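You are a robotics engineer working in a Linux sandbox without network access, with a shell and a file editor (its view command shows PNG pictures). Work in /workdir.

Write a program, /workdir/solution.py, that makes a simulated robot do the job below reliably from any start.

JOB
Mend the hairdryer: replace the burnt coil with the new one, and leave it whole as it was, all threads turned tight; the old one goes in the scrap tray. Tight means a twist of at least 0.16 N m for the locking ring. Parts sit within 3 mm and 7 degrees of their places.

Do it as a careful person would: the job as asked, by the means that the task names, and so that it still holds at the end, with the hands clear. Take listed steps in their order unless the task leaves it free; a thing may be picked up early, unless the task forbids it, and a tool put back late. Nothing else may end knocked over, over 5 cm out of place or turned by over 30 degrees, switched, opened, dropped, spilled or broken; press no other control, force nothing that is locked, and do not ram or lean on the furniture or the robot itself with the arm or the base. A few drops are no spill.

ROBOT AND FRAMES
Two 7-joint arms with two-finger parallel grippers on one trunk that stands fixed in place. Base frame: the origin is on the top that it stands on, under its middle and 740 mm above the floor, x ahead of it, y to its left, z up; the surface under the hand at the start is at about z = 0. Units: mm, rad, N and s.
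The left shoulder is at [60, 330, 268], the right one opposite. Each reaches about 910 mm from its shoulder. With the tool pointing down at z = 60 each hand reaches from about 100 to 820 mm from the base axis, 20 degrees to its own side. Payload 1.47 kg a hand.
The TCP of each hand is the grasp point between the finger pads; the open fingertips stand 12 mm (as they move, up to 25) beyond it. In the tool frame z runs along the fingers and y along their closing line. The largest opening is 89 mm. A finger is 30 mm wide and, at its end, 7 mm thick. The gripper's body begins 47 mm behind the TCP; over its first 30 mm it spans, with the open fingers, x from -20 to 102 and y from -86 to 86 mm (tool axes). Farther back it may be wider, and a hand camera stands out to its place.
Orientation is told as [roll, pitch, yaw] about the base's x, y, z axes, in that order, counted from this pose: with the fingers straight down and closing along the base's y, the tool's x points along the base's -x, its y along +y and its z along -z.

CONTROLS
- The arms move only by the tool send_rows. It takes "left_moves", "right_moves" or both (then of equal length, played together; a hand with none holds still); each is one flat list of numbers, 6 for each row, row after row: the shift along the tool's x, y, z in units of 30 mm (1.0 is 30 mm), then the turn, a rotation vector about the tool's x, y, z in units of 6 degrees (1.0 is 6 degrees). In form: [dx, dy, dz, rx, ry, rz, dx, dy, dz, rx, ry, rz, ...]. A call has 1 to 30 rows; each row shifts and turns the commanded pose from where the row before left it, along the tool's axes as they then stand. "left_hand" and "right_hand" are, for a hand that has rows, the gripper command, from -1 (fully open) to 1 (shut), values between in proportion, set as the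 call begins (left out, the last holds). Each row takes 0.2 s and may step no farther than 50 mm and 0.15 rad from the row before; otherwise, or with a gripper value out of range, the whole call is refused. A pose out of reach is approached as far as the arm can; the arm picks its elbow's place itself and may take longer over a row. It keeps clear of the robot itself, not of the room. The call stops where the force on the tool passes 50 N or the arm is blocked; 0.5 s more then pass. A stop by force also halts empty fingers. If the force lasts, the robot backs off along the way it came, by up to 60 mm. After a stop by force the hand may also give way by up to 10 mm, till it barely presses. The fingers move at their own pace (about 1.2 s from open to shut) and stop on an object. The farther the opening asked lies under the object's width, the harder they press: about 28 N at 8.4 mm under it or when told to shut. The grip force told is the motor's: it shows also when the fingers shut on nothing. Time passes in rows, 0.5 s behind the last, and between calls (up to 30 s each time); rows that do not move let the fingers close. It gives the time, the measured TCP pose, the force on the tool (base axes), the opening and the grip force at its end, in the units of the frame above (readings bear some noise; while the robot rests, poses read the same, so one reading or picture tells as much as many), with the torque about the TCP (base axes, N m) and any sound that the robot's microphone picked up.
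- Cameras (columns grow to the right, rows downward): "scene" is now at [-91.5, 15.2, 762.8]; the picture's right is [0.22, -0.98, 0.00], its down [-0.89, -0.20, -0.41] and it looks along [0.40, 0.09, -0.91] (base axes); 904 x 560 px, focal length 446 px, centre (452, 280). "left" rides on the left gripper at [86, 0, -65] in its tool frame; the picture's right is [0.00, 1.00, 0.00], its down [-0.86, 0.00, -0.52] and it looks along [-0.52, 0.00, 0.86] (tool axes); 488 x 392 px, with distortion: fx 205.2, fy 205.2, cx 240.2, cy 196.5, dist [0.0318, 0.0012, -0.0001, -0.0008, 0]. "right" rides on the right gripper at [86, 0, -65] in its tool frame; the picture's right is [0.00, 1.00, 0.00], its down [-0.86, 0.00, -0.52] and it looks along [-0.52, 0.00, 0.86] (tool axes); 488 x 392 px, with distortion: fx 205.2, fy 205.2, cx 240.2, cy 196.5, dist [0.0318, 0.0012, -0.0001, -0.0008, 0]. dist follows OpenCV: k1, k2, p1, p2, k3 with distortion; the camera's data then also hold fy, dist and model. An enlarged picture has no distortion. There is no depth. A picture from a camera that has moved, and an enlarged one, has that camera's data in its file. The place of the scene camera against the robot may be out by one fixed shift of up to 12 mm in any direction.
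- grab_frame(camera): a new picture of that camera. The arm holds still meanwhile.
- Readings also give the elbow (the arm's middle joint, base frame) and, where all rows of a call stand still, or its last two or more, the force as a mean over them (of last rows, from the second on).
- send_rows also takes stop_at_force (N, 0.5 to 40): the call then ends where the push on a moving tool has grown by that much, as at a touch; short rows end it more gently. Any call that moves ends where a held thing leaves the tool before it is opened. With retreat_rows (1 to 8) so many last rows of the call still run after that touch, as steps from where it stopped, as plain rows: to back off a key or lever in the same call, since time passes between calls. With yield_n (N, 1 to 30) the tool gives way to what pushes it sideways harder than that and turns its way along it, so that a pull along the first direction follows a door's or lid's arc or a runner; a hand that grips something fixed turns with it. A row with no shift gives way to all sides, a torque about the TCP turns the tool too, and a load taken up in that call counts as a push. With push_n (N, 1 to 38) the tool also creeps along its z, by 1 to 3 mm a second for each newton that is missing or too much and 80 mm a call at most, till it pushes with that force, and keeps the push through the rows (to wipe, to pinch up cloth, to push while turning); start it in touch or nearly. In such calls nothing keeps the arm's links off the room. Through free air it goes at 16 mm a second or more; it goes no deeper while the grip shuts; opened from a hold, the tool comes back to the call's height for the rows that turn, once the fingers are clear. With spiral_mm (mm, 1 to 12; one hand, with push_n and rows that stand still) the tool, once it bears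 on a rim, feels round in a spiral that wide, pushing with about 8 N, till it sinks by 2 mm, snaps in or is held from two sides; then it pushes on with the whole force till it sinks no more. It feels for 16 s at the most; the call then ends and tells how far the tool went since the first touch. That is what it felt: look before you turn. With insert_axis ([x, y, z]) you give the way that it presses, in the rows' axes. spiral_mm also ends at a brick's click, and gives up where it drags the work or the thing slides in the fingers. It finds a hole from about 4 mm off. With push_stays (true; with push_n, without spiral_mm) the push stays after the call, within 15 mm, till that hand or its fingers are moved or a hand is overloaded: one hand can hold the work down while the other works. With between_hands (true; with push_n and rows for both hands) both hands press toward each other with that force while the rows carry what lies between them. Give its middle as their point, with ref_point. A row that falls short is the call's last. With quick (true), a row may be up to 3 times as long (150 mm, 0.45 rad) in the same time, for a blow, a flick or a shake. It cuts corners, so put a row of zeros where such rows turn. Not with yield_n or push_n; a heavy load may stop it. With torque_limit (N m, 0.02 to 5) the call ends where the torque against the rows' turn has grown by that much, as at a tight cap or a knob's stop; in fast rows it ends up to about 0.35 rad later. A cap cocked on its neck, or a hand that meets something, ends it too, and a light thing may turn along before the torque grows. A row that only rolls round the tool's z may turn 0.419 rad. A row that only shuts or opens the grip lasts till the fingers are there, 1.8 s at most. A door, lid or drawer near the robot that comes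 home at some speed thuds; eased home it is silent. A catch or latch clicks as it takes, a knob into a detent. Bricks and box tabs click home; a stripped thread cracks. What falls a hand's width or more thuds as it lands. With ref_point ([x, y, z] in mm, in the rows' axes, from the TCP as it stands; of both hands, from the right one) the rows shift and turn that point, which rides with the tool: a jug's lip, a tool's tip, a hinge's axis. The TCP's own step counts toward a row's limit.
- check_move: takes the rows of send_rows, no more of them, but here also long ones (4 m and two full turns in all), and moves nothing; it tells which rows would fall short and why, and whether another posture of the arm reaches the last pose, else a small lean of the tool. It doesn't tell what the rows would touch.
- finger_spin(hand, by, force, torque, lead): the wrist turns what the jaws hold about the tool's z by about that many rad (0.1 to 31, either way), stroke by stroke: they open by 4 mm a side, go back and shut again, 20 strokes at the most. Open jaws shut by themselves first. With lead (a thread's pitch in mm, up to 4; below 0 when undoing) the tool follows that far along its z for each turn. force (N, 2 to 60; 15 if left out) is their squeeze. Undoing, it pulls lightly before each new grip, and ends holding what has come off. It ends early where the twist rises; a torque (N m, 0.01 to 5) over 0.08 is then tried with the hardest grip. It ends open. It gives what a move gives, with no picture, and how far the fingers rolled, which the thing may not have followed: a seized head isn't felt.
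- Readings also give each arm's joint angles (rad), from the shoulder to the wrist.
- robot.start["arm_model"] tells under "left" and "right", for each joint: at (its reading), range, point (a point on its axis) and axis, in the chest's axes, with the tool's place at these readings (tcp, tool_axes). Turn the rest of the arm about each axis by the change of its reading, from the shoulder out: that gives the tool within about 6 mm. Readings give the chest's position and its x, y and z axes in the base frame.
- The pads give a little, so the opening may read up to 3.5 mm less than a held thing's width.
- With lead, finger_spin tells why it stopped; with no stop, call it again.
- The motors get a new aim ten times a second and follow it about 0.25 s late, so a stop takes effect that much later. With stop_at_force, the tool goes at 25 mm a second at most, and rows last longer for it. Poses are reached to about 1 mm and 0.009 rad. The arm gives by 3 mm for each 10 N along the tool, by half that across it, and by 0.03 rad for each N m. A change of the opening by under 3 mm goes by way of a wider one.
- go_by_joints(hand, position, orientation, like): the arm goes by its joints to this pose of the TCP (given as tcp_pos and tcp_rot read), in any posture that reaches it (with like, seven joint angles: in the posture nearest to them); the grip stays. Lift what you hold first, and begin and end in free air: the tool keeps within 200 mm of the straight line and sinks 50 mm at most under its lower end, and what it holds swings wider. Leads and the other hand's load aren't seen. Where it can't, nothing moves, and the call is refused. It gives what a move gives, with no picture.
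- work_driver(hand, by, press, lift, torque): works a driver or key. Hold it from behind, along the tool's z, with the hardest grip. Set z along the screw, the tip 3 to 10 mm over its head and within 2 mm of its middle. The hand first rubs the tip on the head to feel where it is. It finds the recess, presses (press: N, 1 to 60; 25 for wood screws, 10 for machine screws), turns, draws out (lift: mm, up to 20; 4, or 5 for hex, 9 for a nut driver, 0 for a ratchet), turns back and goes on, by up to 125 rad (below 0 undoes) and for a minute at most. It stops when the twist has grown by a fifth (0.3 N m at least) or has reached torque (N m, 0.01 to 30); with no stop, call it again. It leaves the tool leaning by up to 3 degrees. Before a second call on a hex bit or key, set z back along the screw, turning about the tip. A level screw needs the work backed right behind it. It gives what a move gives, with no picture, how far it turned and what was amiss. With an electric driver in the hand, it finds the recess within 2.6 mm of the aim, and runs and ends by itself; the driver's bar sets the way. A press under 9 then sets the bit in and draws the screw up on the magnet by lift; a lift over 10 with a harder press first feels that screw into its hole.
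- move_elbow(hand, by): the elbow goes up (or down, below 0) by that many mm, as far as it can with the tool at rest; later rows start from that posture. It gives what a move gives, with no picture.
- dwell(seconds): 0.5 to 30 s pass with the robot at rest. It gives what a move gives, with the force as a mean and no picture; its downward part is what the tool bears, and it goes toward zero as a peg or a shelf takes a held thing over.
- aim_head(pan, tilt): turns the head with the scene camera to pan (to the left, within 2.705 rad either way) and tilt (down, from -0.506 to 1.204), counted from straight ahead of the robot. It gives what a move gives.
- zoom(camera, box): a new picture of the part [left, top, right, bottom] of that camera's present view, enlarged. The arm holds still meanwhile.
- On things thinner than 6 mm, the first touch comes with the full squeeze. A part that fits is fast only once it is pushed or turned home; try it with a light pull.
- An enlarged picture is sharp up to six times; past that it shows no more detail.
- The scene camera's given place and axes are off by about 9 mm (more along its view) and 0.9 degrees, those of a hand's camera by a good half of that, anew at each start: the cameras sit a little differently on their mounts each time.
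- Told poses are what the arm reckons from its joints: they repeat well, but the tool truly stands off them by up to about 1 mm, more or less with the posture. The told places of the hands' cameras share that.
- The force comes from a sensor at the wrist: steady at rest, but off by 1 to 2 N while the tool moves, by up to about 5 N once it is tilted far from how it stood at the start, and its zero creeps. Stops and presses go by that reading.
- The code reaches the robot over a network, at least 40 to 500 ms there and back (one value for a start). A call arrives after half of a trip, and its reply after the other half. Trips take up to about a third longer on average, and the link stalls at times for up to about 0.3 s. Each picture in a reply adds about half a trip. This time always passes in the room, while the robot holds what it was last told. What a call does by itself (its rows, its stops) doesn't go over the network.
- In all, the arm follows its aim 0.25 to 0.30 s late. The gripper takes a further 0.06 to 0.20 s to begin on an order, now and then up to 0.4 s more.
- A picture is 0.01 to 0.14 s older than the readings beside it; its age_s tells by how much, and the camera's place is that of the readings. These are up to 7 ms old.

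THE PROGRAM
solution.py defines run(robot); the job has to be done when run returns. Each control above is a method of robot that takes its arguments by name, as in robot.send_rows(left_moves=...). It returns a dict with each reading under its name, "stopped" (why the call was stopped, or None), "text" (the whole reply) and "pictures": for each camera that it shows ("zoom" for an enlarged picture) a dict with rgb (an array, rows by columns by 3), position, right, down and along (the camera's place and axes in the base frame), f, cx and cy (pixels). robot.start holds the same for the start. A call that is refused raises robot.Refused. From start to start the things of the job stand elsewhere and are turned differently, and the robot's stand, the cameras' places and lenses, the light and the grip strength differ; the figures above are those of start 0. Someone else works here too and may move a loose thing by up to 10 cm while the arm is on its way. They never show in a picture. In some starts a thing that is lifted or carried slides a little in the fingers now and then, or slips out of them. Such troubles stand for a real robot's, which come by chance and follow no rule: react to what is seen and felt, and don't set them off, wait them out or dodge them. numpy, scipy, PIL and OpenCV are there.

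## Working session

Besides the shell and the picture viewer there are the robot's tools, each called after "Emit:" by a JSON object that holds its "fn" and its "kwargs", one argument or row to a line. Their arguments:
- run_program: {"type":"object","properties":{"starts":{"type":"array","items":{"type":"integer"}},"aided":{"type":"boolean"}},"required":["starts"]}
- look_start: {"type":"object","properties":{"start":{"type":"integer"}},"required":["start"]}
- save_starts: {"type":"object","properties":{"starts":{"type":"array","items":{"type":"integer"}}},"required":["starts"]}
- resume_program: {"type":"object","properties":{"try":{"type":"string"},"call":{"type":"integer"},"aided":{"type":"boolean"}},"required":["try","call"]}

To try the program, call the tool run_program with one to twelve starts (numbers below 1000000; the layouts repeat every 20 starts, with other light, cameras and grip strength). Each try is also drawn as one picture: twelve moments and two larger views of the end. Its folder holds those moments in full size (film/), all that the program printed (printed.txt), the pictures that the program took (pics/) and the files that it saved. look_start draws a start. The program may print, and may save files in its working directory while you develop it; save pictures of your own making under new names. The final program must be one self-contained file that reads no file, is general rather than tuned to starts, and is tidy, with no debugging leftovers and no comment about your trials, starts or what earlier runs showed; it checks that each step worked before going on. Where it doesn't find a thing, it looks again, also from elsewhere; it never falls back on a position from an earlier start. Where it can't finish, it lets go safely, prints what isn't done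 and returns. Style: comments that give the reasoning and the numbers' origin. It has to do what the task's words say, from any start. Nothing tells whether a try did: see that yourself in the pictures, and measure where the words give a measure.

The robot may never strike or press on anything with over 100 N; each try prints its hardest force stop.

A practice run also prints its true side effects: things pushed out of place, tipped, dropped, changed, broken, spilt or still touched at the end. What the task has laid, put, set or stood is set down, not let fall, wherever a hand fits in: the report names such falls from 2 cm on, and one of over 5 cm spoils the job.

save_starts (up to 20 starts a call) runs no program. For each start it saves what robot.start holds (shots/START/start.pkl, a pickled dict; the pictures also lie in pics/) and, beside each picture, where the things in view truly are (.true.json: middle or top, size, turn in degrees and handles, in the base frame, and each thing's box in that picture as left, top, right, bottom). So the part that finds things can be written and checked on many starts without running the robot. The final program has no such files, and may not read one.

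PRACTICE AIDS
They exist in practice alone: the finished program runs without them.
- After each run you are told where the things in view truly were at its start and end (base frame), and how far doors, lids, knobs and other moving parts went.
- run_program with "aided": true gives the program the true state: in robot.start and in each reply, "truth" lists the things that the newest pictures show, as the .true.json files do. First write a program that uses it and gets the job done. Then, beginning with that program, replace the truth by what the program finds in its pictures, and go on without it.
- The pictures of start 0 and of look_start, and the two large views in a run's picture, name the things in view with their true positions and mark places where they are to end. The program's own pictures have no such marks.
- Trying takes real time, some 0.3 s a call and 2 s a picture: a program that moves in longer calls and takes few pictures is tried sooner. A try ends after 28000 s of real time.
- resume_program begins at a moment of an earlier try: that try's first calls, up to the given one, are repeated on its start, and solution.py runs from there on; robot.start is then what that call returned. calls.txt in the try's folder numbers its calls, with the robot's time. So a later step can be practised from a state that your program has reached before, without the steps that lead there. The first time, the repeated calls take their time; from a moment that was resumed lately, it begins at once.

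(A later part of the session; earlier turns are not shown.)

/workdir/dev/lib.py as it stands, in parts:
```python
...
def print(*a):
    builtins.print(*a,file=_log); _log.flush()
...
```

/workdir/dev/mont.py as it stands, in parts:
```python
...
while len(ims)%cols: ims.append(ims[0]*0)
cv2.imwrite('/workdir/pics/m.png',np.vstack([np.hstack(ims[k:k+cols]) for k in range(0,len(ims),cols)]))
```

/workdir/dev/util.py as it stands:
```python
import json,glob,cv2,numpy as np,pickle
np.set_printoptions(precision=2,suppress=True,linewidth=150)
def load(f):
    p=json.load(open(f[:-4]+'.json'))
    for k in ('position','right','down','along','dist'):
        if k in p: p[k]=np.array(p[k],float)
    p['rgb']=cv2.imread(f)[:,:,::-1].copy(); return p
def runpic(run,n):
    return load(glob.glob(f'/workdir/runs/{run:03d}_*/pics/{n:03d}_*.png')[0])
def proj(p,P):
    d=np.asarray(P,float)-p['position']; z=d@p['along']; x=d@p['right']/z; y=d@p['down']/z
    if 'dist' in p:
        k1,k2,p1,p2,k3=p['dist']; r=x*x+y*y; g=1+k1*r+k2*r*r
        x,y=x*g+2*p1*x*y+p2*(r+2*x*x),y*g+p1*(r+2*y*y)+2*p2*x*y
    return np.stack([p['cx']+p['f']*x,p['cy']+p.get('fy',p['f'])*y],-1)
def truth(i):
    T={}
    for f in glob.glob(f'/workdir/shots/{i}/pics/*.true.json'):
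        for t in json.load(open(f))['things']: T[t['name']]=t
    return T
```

```bash
cd /workdir; cat > dev/d1.py <<'E'
import pickle,cv2,numpy as np,sys
def M(ims,cols,W):
    o=[]
    for im,l in ims:
        im=cv2.resize(im[:,:,::-1],(W,int(im.shape[0]*W/im.shape[1])),interpolation=cv2.INTER_AREA).copy()
        cv2.putText(im,l,(4,16),0,0.5,(0,255,255),1); o.append(im)
    H=max(i.shape[0] for i in o); o=[np.pad(i,((0,H-i.shape[0]),(0,0),(0,0))) for i in o]
    while len(o)%cols: o.append(o[0]*0)
    cv2.imwrite('/workdir/pics/m.png',np.vstack([np.hstack(o[k:k+cols]) for k in range(0,len(o),cols)]))
D={s:pickle.load(open(f'/workdir/runs/018_start{s}/data.pkl','rb')) for s in (0,2,9,12,13,15,17,19)}
if __name__=='__main__':
    M([(D[s][k]['rgb'],f'{s} {k}') for s in D for k in sys.argv[3:] if k in D[s]],int(sys.argv[1]),int(sys.argv[2]))
E
python3 dev/d1.py 2 904 scene; python3 -c "
import sys; sys.path.insert(0,'dev')
from d1 import *
for k,v in D[0].items():
    if k!='truth': print(k,{a:(b.shape if a=='rgb' else b) for a,b in v.items()})
for t in D[0]['truth'].values(): print(t)
"
```

```text
scene {'position': array([-91.6,  15.2, 762.8]), 'right': array([ 0.2166, -0.9763,  0.    ]), 'down': array([-0.8891, -0.1973, -0.413 ]), 'along': array([ 0.4032,  0.0894, -0.9107]), 'f': 446.4, 'cx': 452.0, 'cy': 280.0, 'age_s': 0.114, 'rgb': (560, 904, 3)}
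hub {'position': array([431.2, 460.7, 415.2]), 'right': array([ 7.070e-01, -7.072e-01,  4.000e-04]), 'down': array([-0.6055, -0.605 ,  0.5172]), 'along': array([-0.3655, -0.366 , -0.8559]), 'f': 205.2, 'cx': 240.2, 'cy': 196.5, 'fy': 205.2, 'dist': array([ 0.0318,  0.0012, -0.0001, -0.0008,  0.    ]), 'model': 'radial', 'age_s': 0.101, 'rgb': (392, 488, 3)}
zd {'position': array([-91.5,  15.2, 762.8]), 'right': array([ 0.2166, -0.9763,  0.    ]), 'down': array([-0.8891, -0.1972, -0.413 ]), 'along': array([ 0.4032,  0.0894, -0.9107]), 'f': 1666.7, 'cx': 816.0, 'cy': 593.6, 'age_s': 0.093, 'rgb': (560, 904, 3)}
zc {'position': array([-91.5,  15.2, 762.8]), 'right': array([ 0.2166, -0.9763,  0.    ]), 'down': array([-0.8891, -0.1972, -0.413 ]), 'along': array([ 0.4032,  0.0894, -0.9107]), 'f': 2659.6, 'cx': 1086.5, 'cy': 184.7, 'age_s': 0.087, 'rgb': (560, 904, 3)}
zj {'position': array([-91.5,  15.2, 762.8]), 'right': array([ 0.2166, -0.9763,  0.    ]), 'down': array([-0.8891, -0.1972, -0.413 ]), 'along': array([ 0.4032,  0.0894, -0.9107]), 'f': 2672.6, 'cx': 1808.0, 'cy': 863.7, 'age_s': 0.102, 'rgb': (560, 904, 3)}
v0 {'position': array([376.1, 339.7, 365. ]), 'right': array([ 7.071e-01, -7.071e-01,  7.000e-04]), 'down': array([-0.6052, -0.6048,  0.5177]), 'along': array([-0.3656, -0.3665, -0.8556]), 'f': 633.0, 'cx': 236.8, 'cy': 299.6, 'age_s': 0.086, 'rgb': (392, 488, 3)}
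v1 {'position': array([376.2, 339.5, 265.6]), 'right': array([ 0.7067, -0.7075,  0.0011]), 'down': array([-0.6059, -0.6043,  0.5174]), 'along': array([-0.3655, -0.3664, -0.8558]), 'f': 615.8, 'cx': 236.8, 'cy': 133.3, 'age_s': 0.08, 'rgb': (392, 488, 3)}
v2 {'position': array([376.2, 217.7, 265.4]), 'right': array([-0.7048, -0.7094, -0.001 ]), 'down': array([-0.6072,  0.6025,  0.518 ]), 'along': array([-0.3669,  0.3657, -0.8554]), 'f': 615.8, 'cx': 236.8, 'cy': 133.3, 'age_s': 0.079, 'rgb': (392, 488, 3)}
v3 {'position': array([253.9, 217.7, 265.3]), 'right': array([-0.7098,  0.7044, -0.0032]), 'down': array([0.6009, 0.6078, 0.5192]), 'along': array([ 0.3677,  0.3667, -0.8547]), 'f': 613.5, 'cx': 238.4, 'cy': 133.5, 'age_s': 0.091, 'rgb': (392, 488, 3)}
v4 {'position': array([253.8, 217.3, 220.1]), 'right': array([-0.7099,  0.7043, -0.003 ]), 'down': array([0.6008, 0.6079, 0.5192]), 'along': array([ 0.3675,  0.3667, -0.8547]), 'f': 449.3, 'cx': 238.8, 'cy': 28.7, 'age_s': 0.086, 'rgb': (392, 488, 3)}
v5 {'position': array([376.8, 339.5, 220. ]), 'right': array([ 0.7075, -0.7068,  0.0009]), 'down': array([-0.6051, -0.605 ,  0.5175]), 'along': array([-0.3652, -0.3667, -0.8556]), 'f': 447.2, 'cx': 241.9, 'cy': 30.5, 'age_s': 0.08, 'rgb': (392, 488, 3)}
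t0 {'position': array([213.3, -28.9, 280.9]), 'right': array([-7.043e-01, -7.099e-01,  6.000e-04]), 'down': array([-0.6077,  0.6033,  0.5165]), 'along': array([-0.367 ,  0.3633, -0.8563]), 'f': 205.2, 'cx': 240.2, 'cy': 196.5, 'fy': 205.2, 'dist': array([ 0.0318,  0.0012, -0.0001, -0.0008,  0.    ]), 'model': 'radial', 'age_s': 0.098, 'rgb': (392, 488, 3)}
{'name': 'coil', 'centre': [162.0, 265.0, 27.0], 'size': [41.0, 41.0, 54.0], 'yaw': -152.0, 'tilt': 0, 'foot_top_z': [0.0, 54.0]}
{'name': 'rear shell', 'centre': [315.0, 279.0, 114.0], 'size': [54.0, 54.0, 78.0], 'yaw': -135.0, 'tilt': 0, 'foot_top_z': [75.0, 153.0]}
{'name': 'locking ring', 'centre': [315.0, 279.0, 74.0], 'size': [62.0, 62.0, 17.0], 'yaw': -135.0, 'tilt': 0, 'foot_top_z': [65.0, 82.0]}
{'name': 'scrap', 'top': [150.0, 32.0, 4.0], 'size': [124.0, 104.0], 'yaw': 53.0}
{'name': 'leaflet', 'centre': [438.0, -40.0, 133.0], 'size': [420.0, 193.0, 265.0], 'yaw': -127.0, 'tilt': 0, 'foot_top_z': [0.0, 265.0]}
{'name': 'jam pot', 'centre': [350.0, 583.0, 18.0], 'size': [43.0, 43.0, 35.0], 'yaw': -149.0, 'tilt': 0, 'foot_top_z': [0.0, 35.0]}
{'name': 'scrap tray', 'centre': [150.0, 32.0, 15.0], 'size': [130.0, 110.0, 30.0], 'yaw': 53.0, 'tilt': 0, 'foot_top_z': [0.0, 30.0]}
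```

View /workdir/pics/m.png

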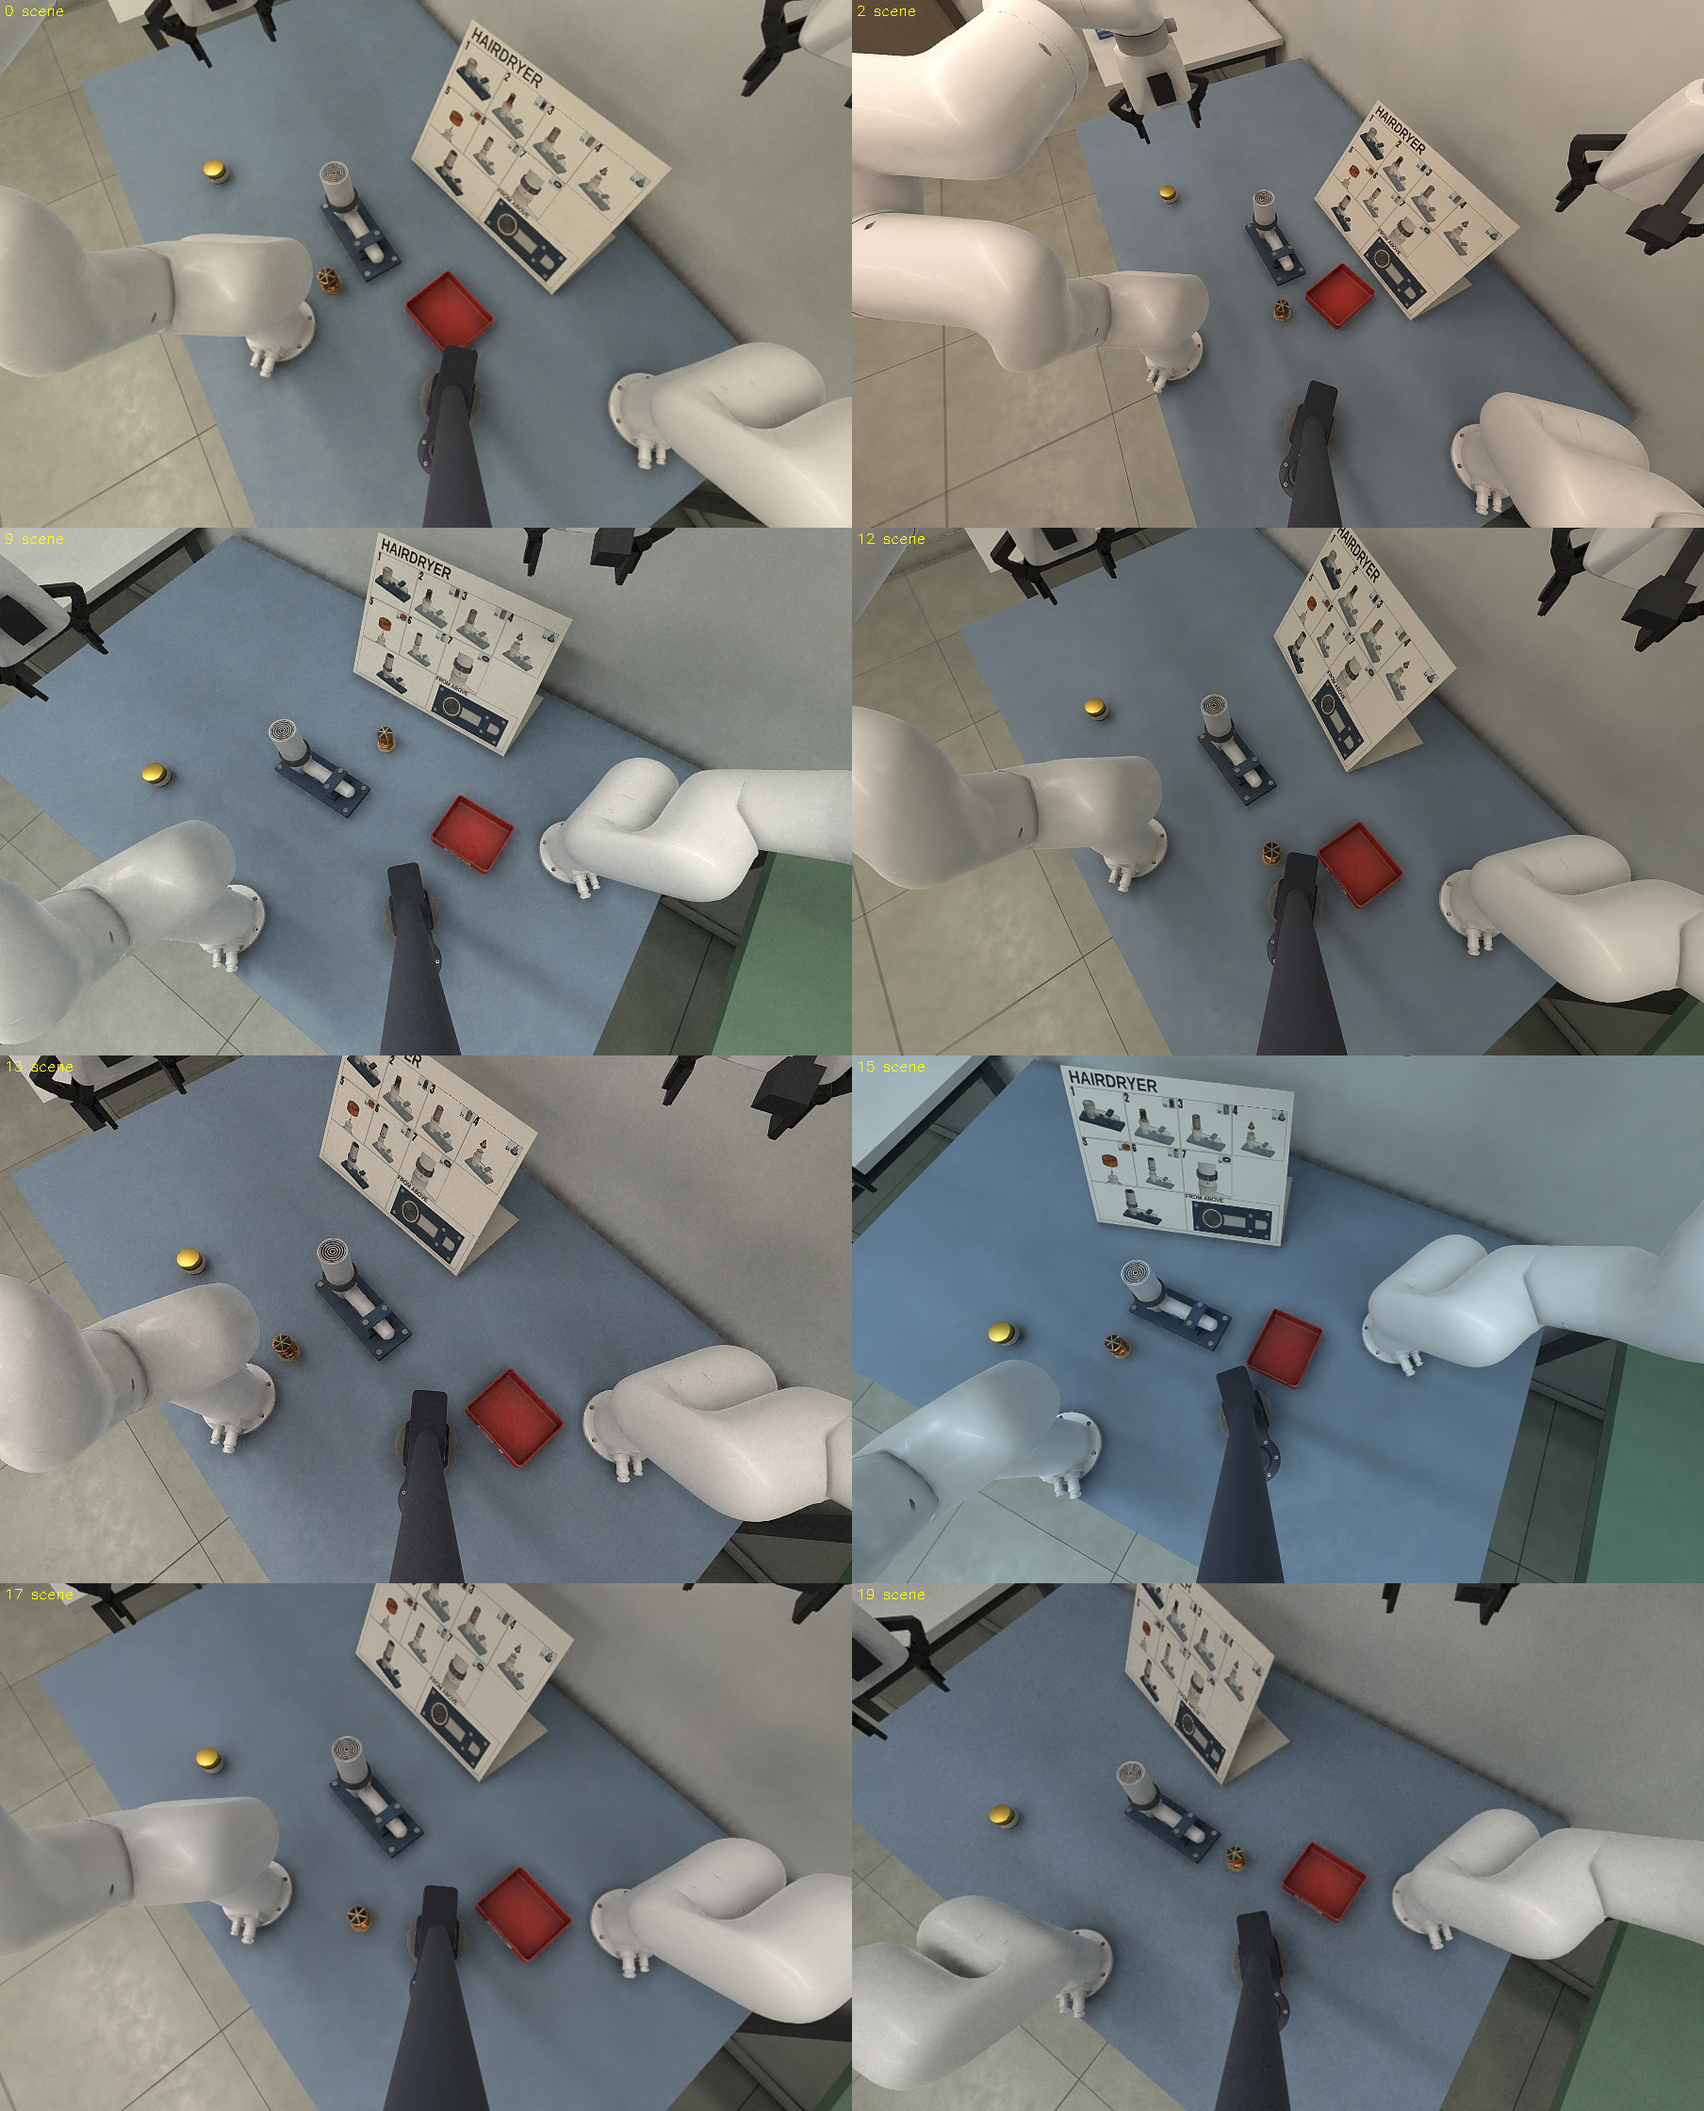

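```bash
cd /workdir; python3 dev/d1.py 6 300 v0 v1 v4 c0 c1 t0
```

```text
(no output)
```

View /workdir/pics/m.png

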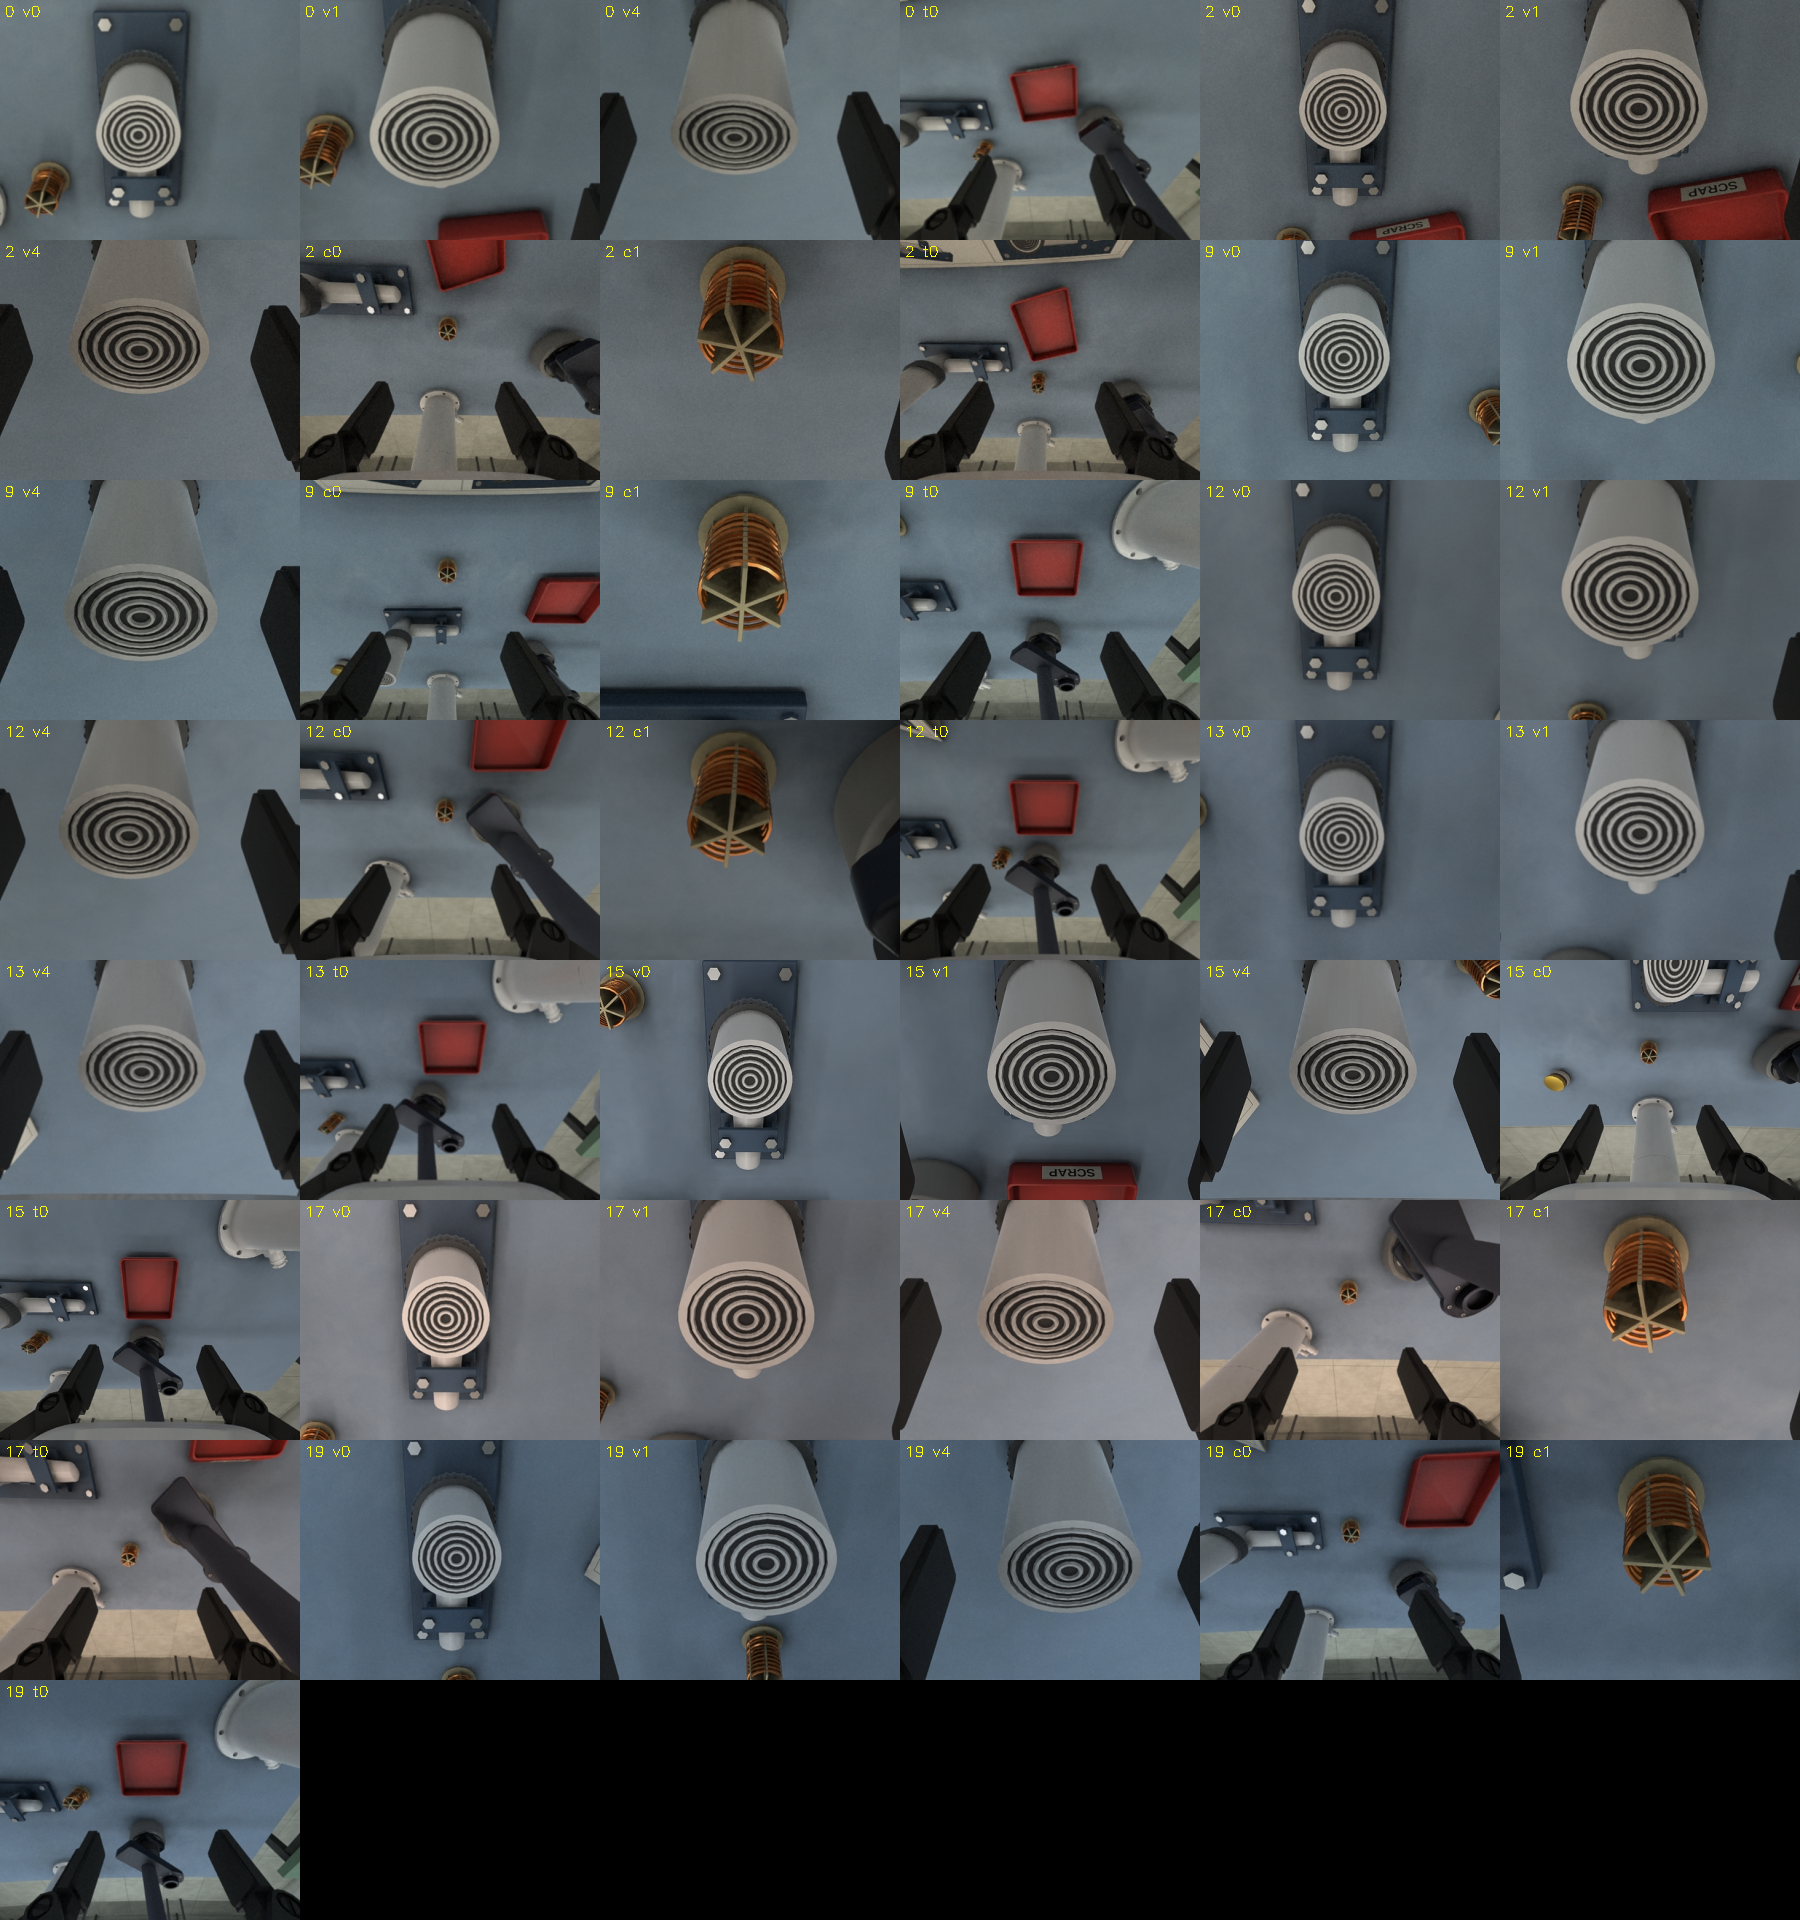

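```bash
cd /workdir; cat > dev/d2.py <<'E'
import sys; sys.path.insert(0,'dev')
from util import *; from d1 import M
L=[(11,126),(11,131),(13,156),(13,159),(13,177),(16,187),(16,197),(16,200),(16,211),(16,266)]
M([(runpic(r,n)['rgb'],f'{r} {n}') for r,n in L],4,450)
E
python3 dev/d2.py; for r in 011 013 016; do ls runs/${r}_start1/pics/*.png | xargs -n1 basename | tr '\n' ' '; echo; done; nproc; python3 -c "import cv2,scipy,numpy; print(cv2.__version__,scipy.__version__,numpy.__version__)"
```

```text
110_right.png 116_right.png 117_zoom.png 122_left.png 125_left.png 126_zoom.png 127_right.png 128_zoom.png 130_left.png 131_zoom.png 134_right.png 135_zoom.png 
137_zoom.png 142_right.png 143_zoom.png 147_right.png 148_zoom.png 155_left.png 156_zoom.png 158_left.png 159_zoom.png 162_right.png 163_zoom.png 170_right.png 171_zoom.png 176_right.png 177_zoom.png 
175_left.png 179_left.png 183_left.png 187_left.png 191_left.png 197_left.png 200_left.png 205_left.png 211_left.png 216_left.png 222_left.png 227_left.png 233_left.png 238_left.png 244_left.png 249_left.png 255_left.png 260_left.png 266_left.png 
2
4.12.0 1.16.1 2.3.5
```

View /workdir/pics/m.png

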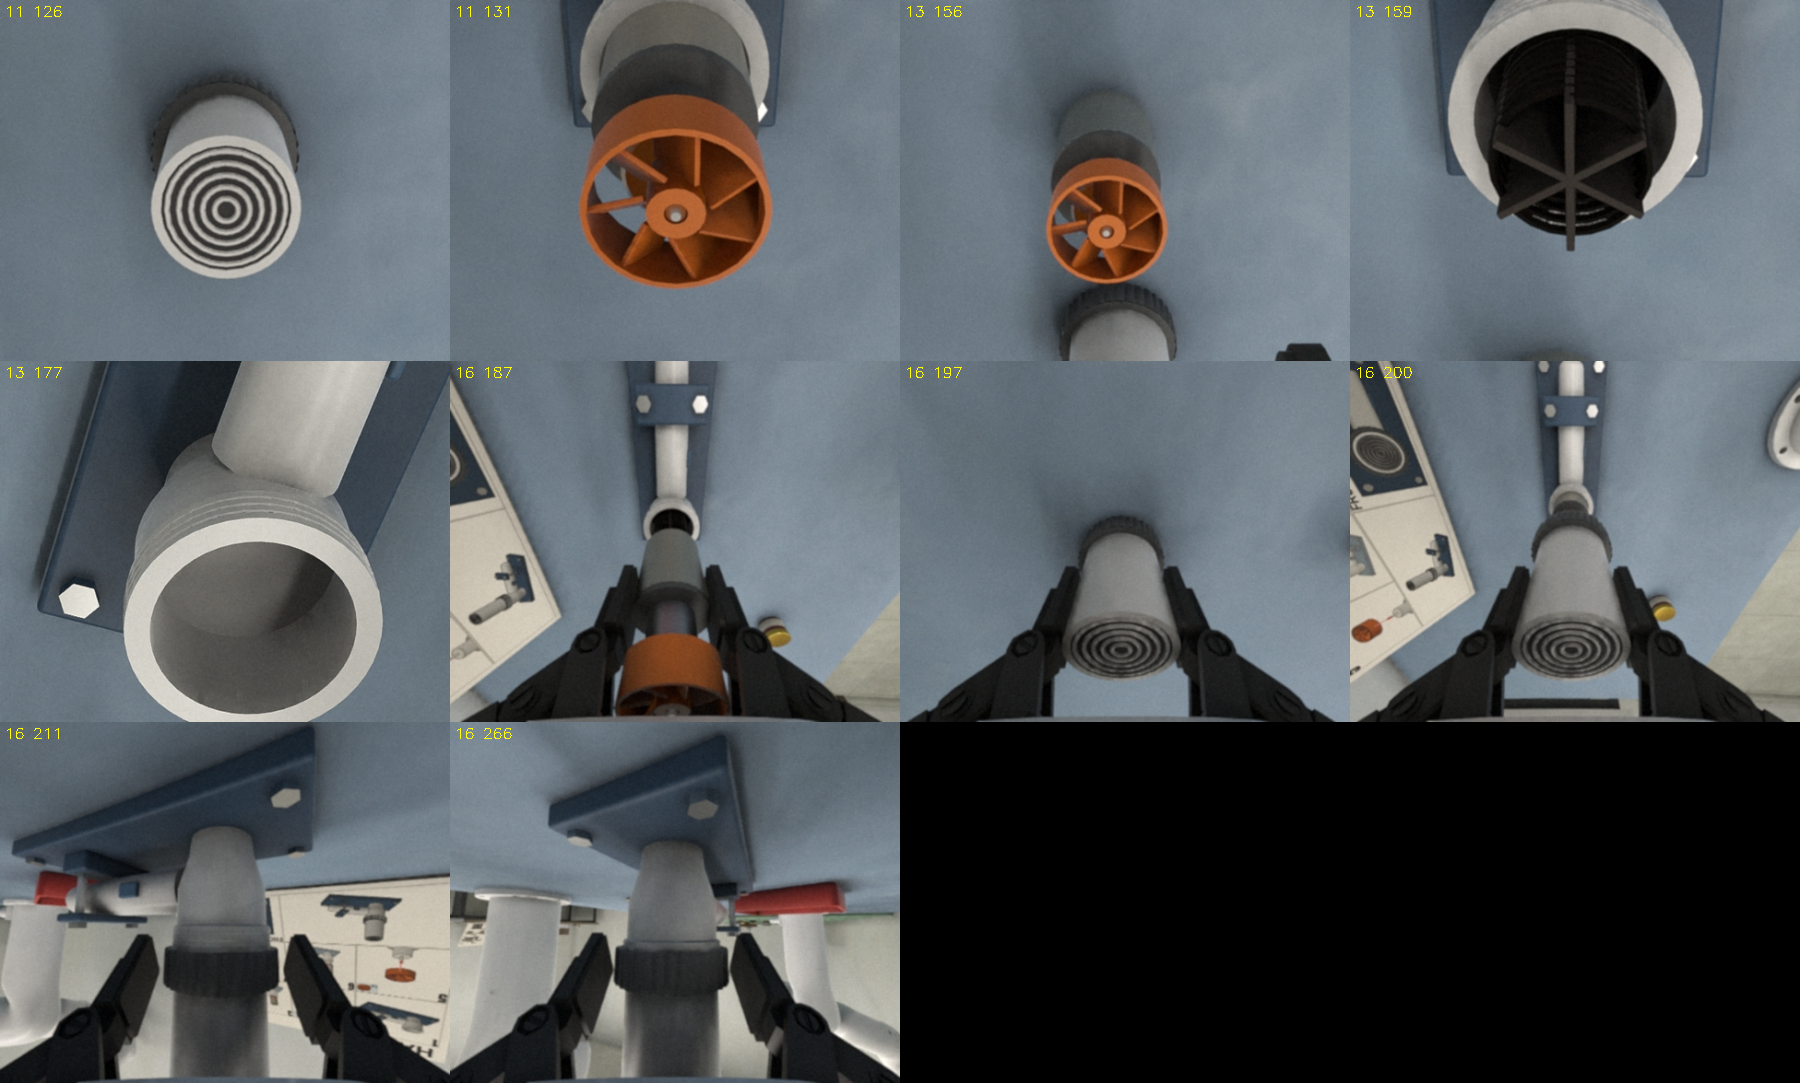

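```bash
cd /workdir; cat > dev/d3.py <<'E'
import sys; sys.path.insert(0,'dev')
from util import *; from d1 import M,D
def plan(p,c,z,half,res):
    g=np.arange(-half,half+res/2,res); X,Y=np.meshgrid(c[0]+g,c[1]+g)
    uv=proj(p,np.dstack([X,Y,X*0+z])).astype(np.float32)
    return cv2.remap(p['rgb'],uv[...,0],uv[...,1],cv2.INTER_LINEAR)
ims=[]
for s,k,n,z in [(15,'v1','rear shell',153),(9,'v1','rear shell',153),(15,'zd','rear shell',153),(19,'zd','rear shell',153),(2,'c1','coil',54),(9,'c1','coil',54),(17,'c1','coil',54),(19,'c1','coil',54),(2,'zc','coil',54),(0,'zc','coil',54),(17,'zc','coil',54),(19,'zc','coil',54)]:
    ims.append((plan(D[s][k],D[s]['truth'][n]['centre'],z,40,0.2),f'{s} {k}'))
c=truth(1)['rear shell']['centre']; print(c)
ims.append((plan(runpic(11,131),c,145,40,.2),'fan'))
ims.append((plan(runpic(13,159),c,99,40,.2),'burnt'))
ims.append((plan(runpic(13,177),c,75,40,.2),'bore'))
ims.append((plan(D[2]['zj'],D[2]['truth']['jam pot']['centre'],35,40,.2),'jam'))
M(ims,4,401)
E
python3 dev/d3.py
```

```text
[350.0, 173.0, 114.0]
```

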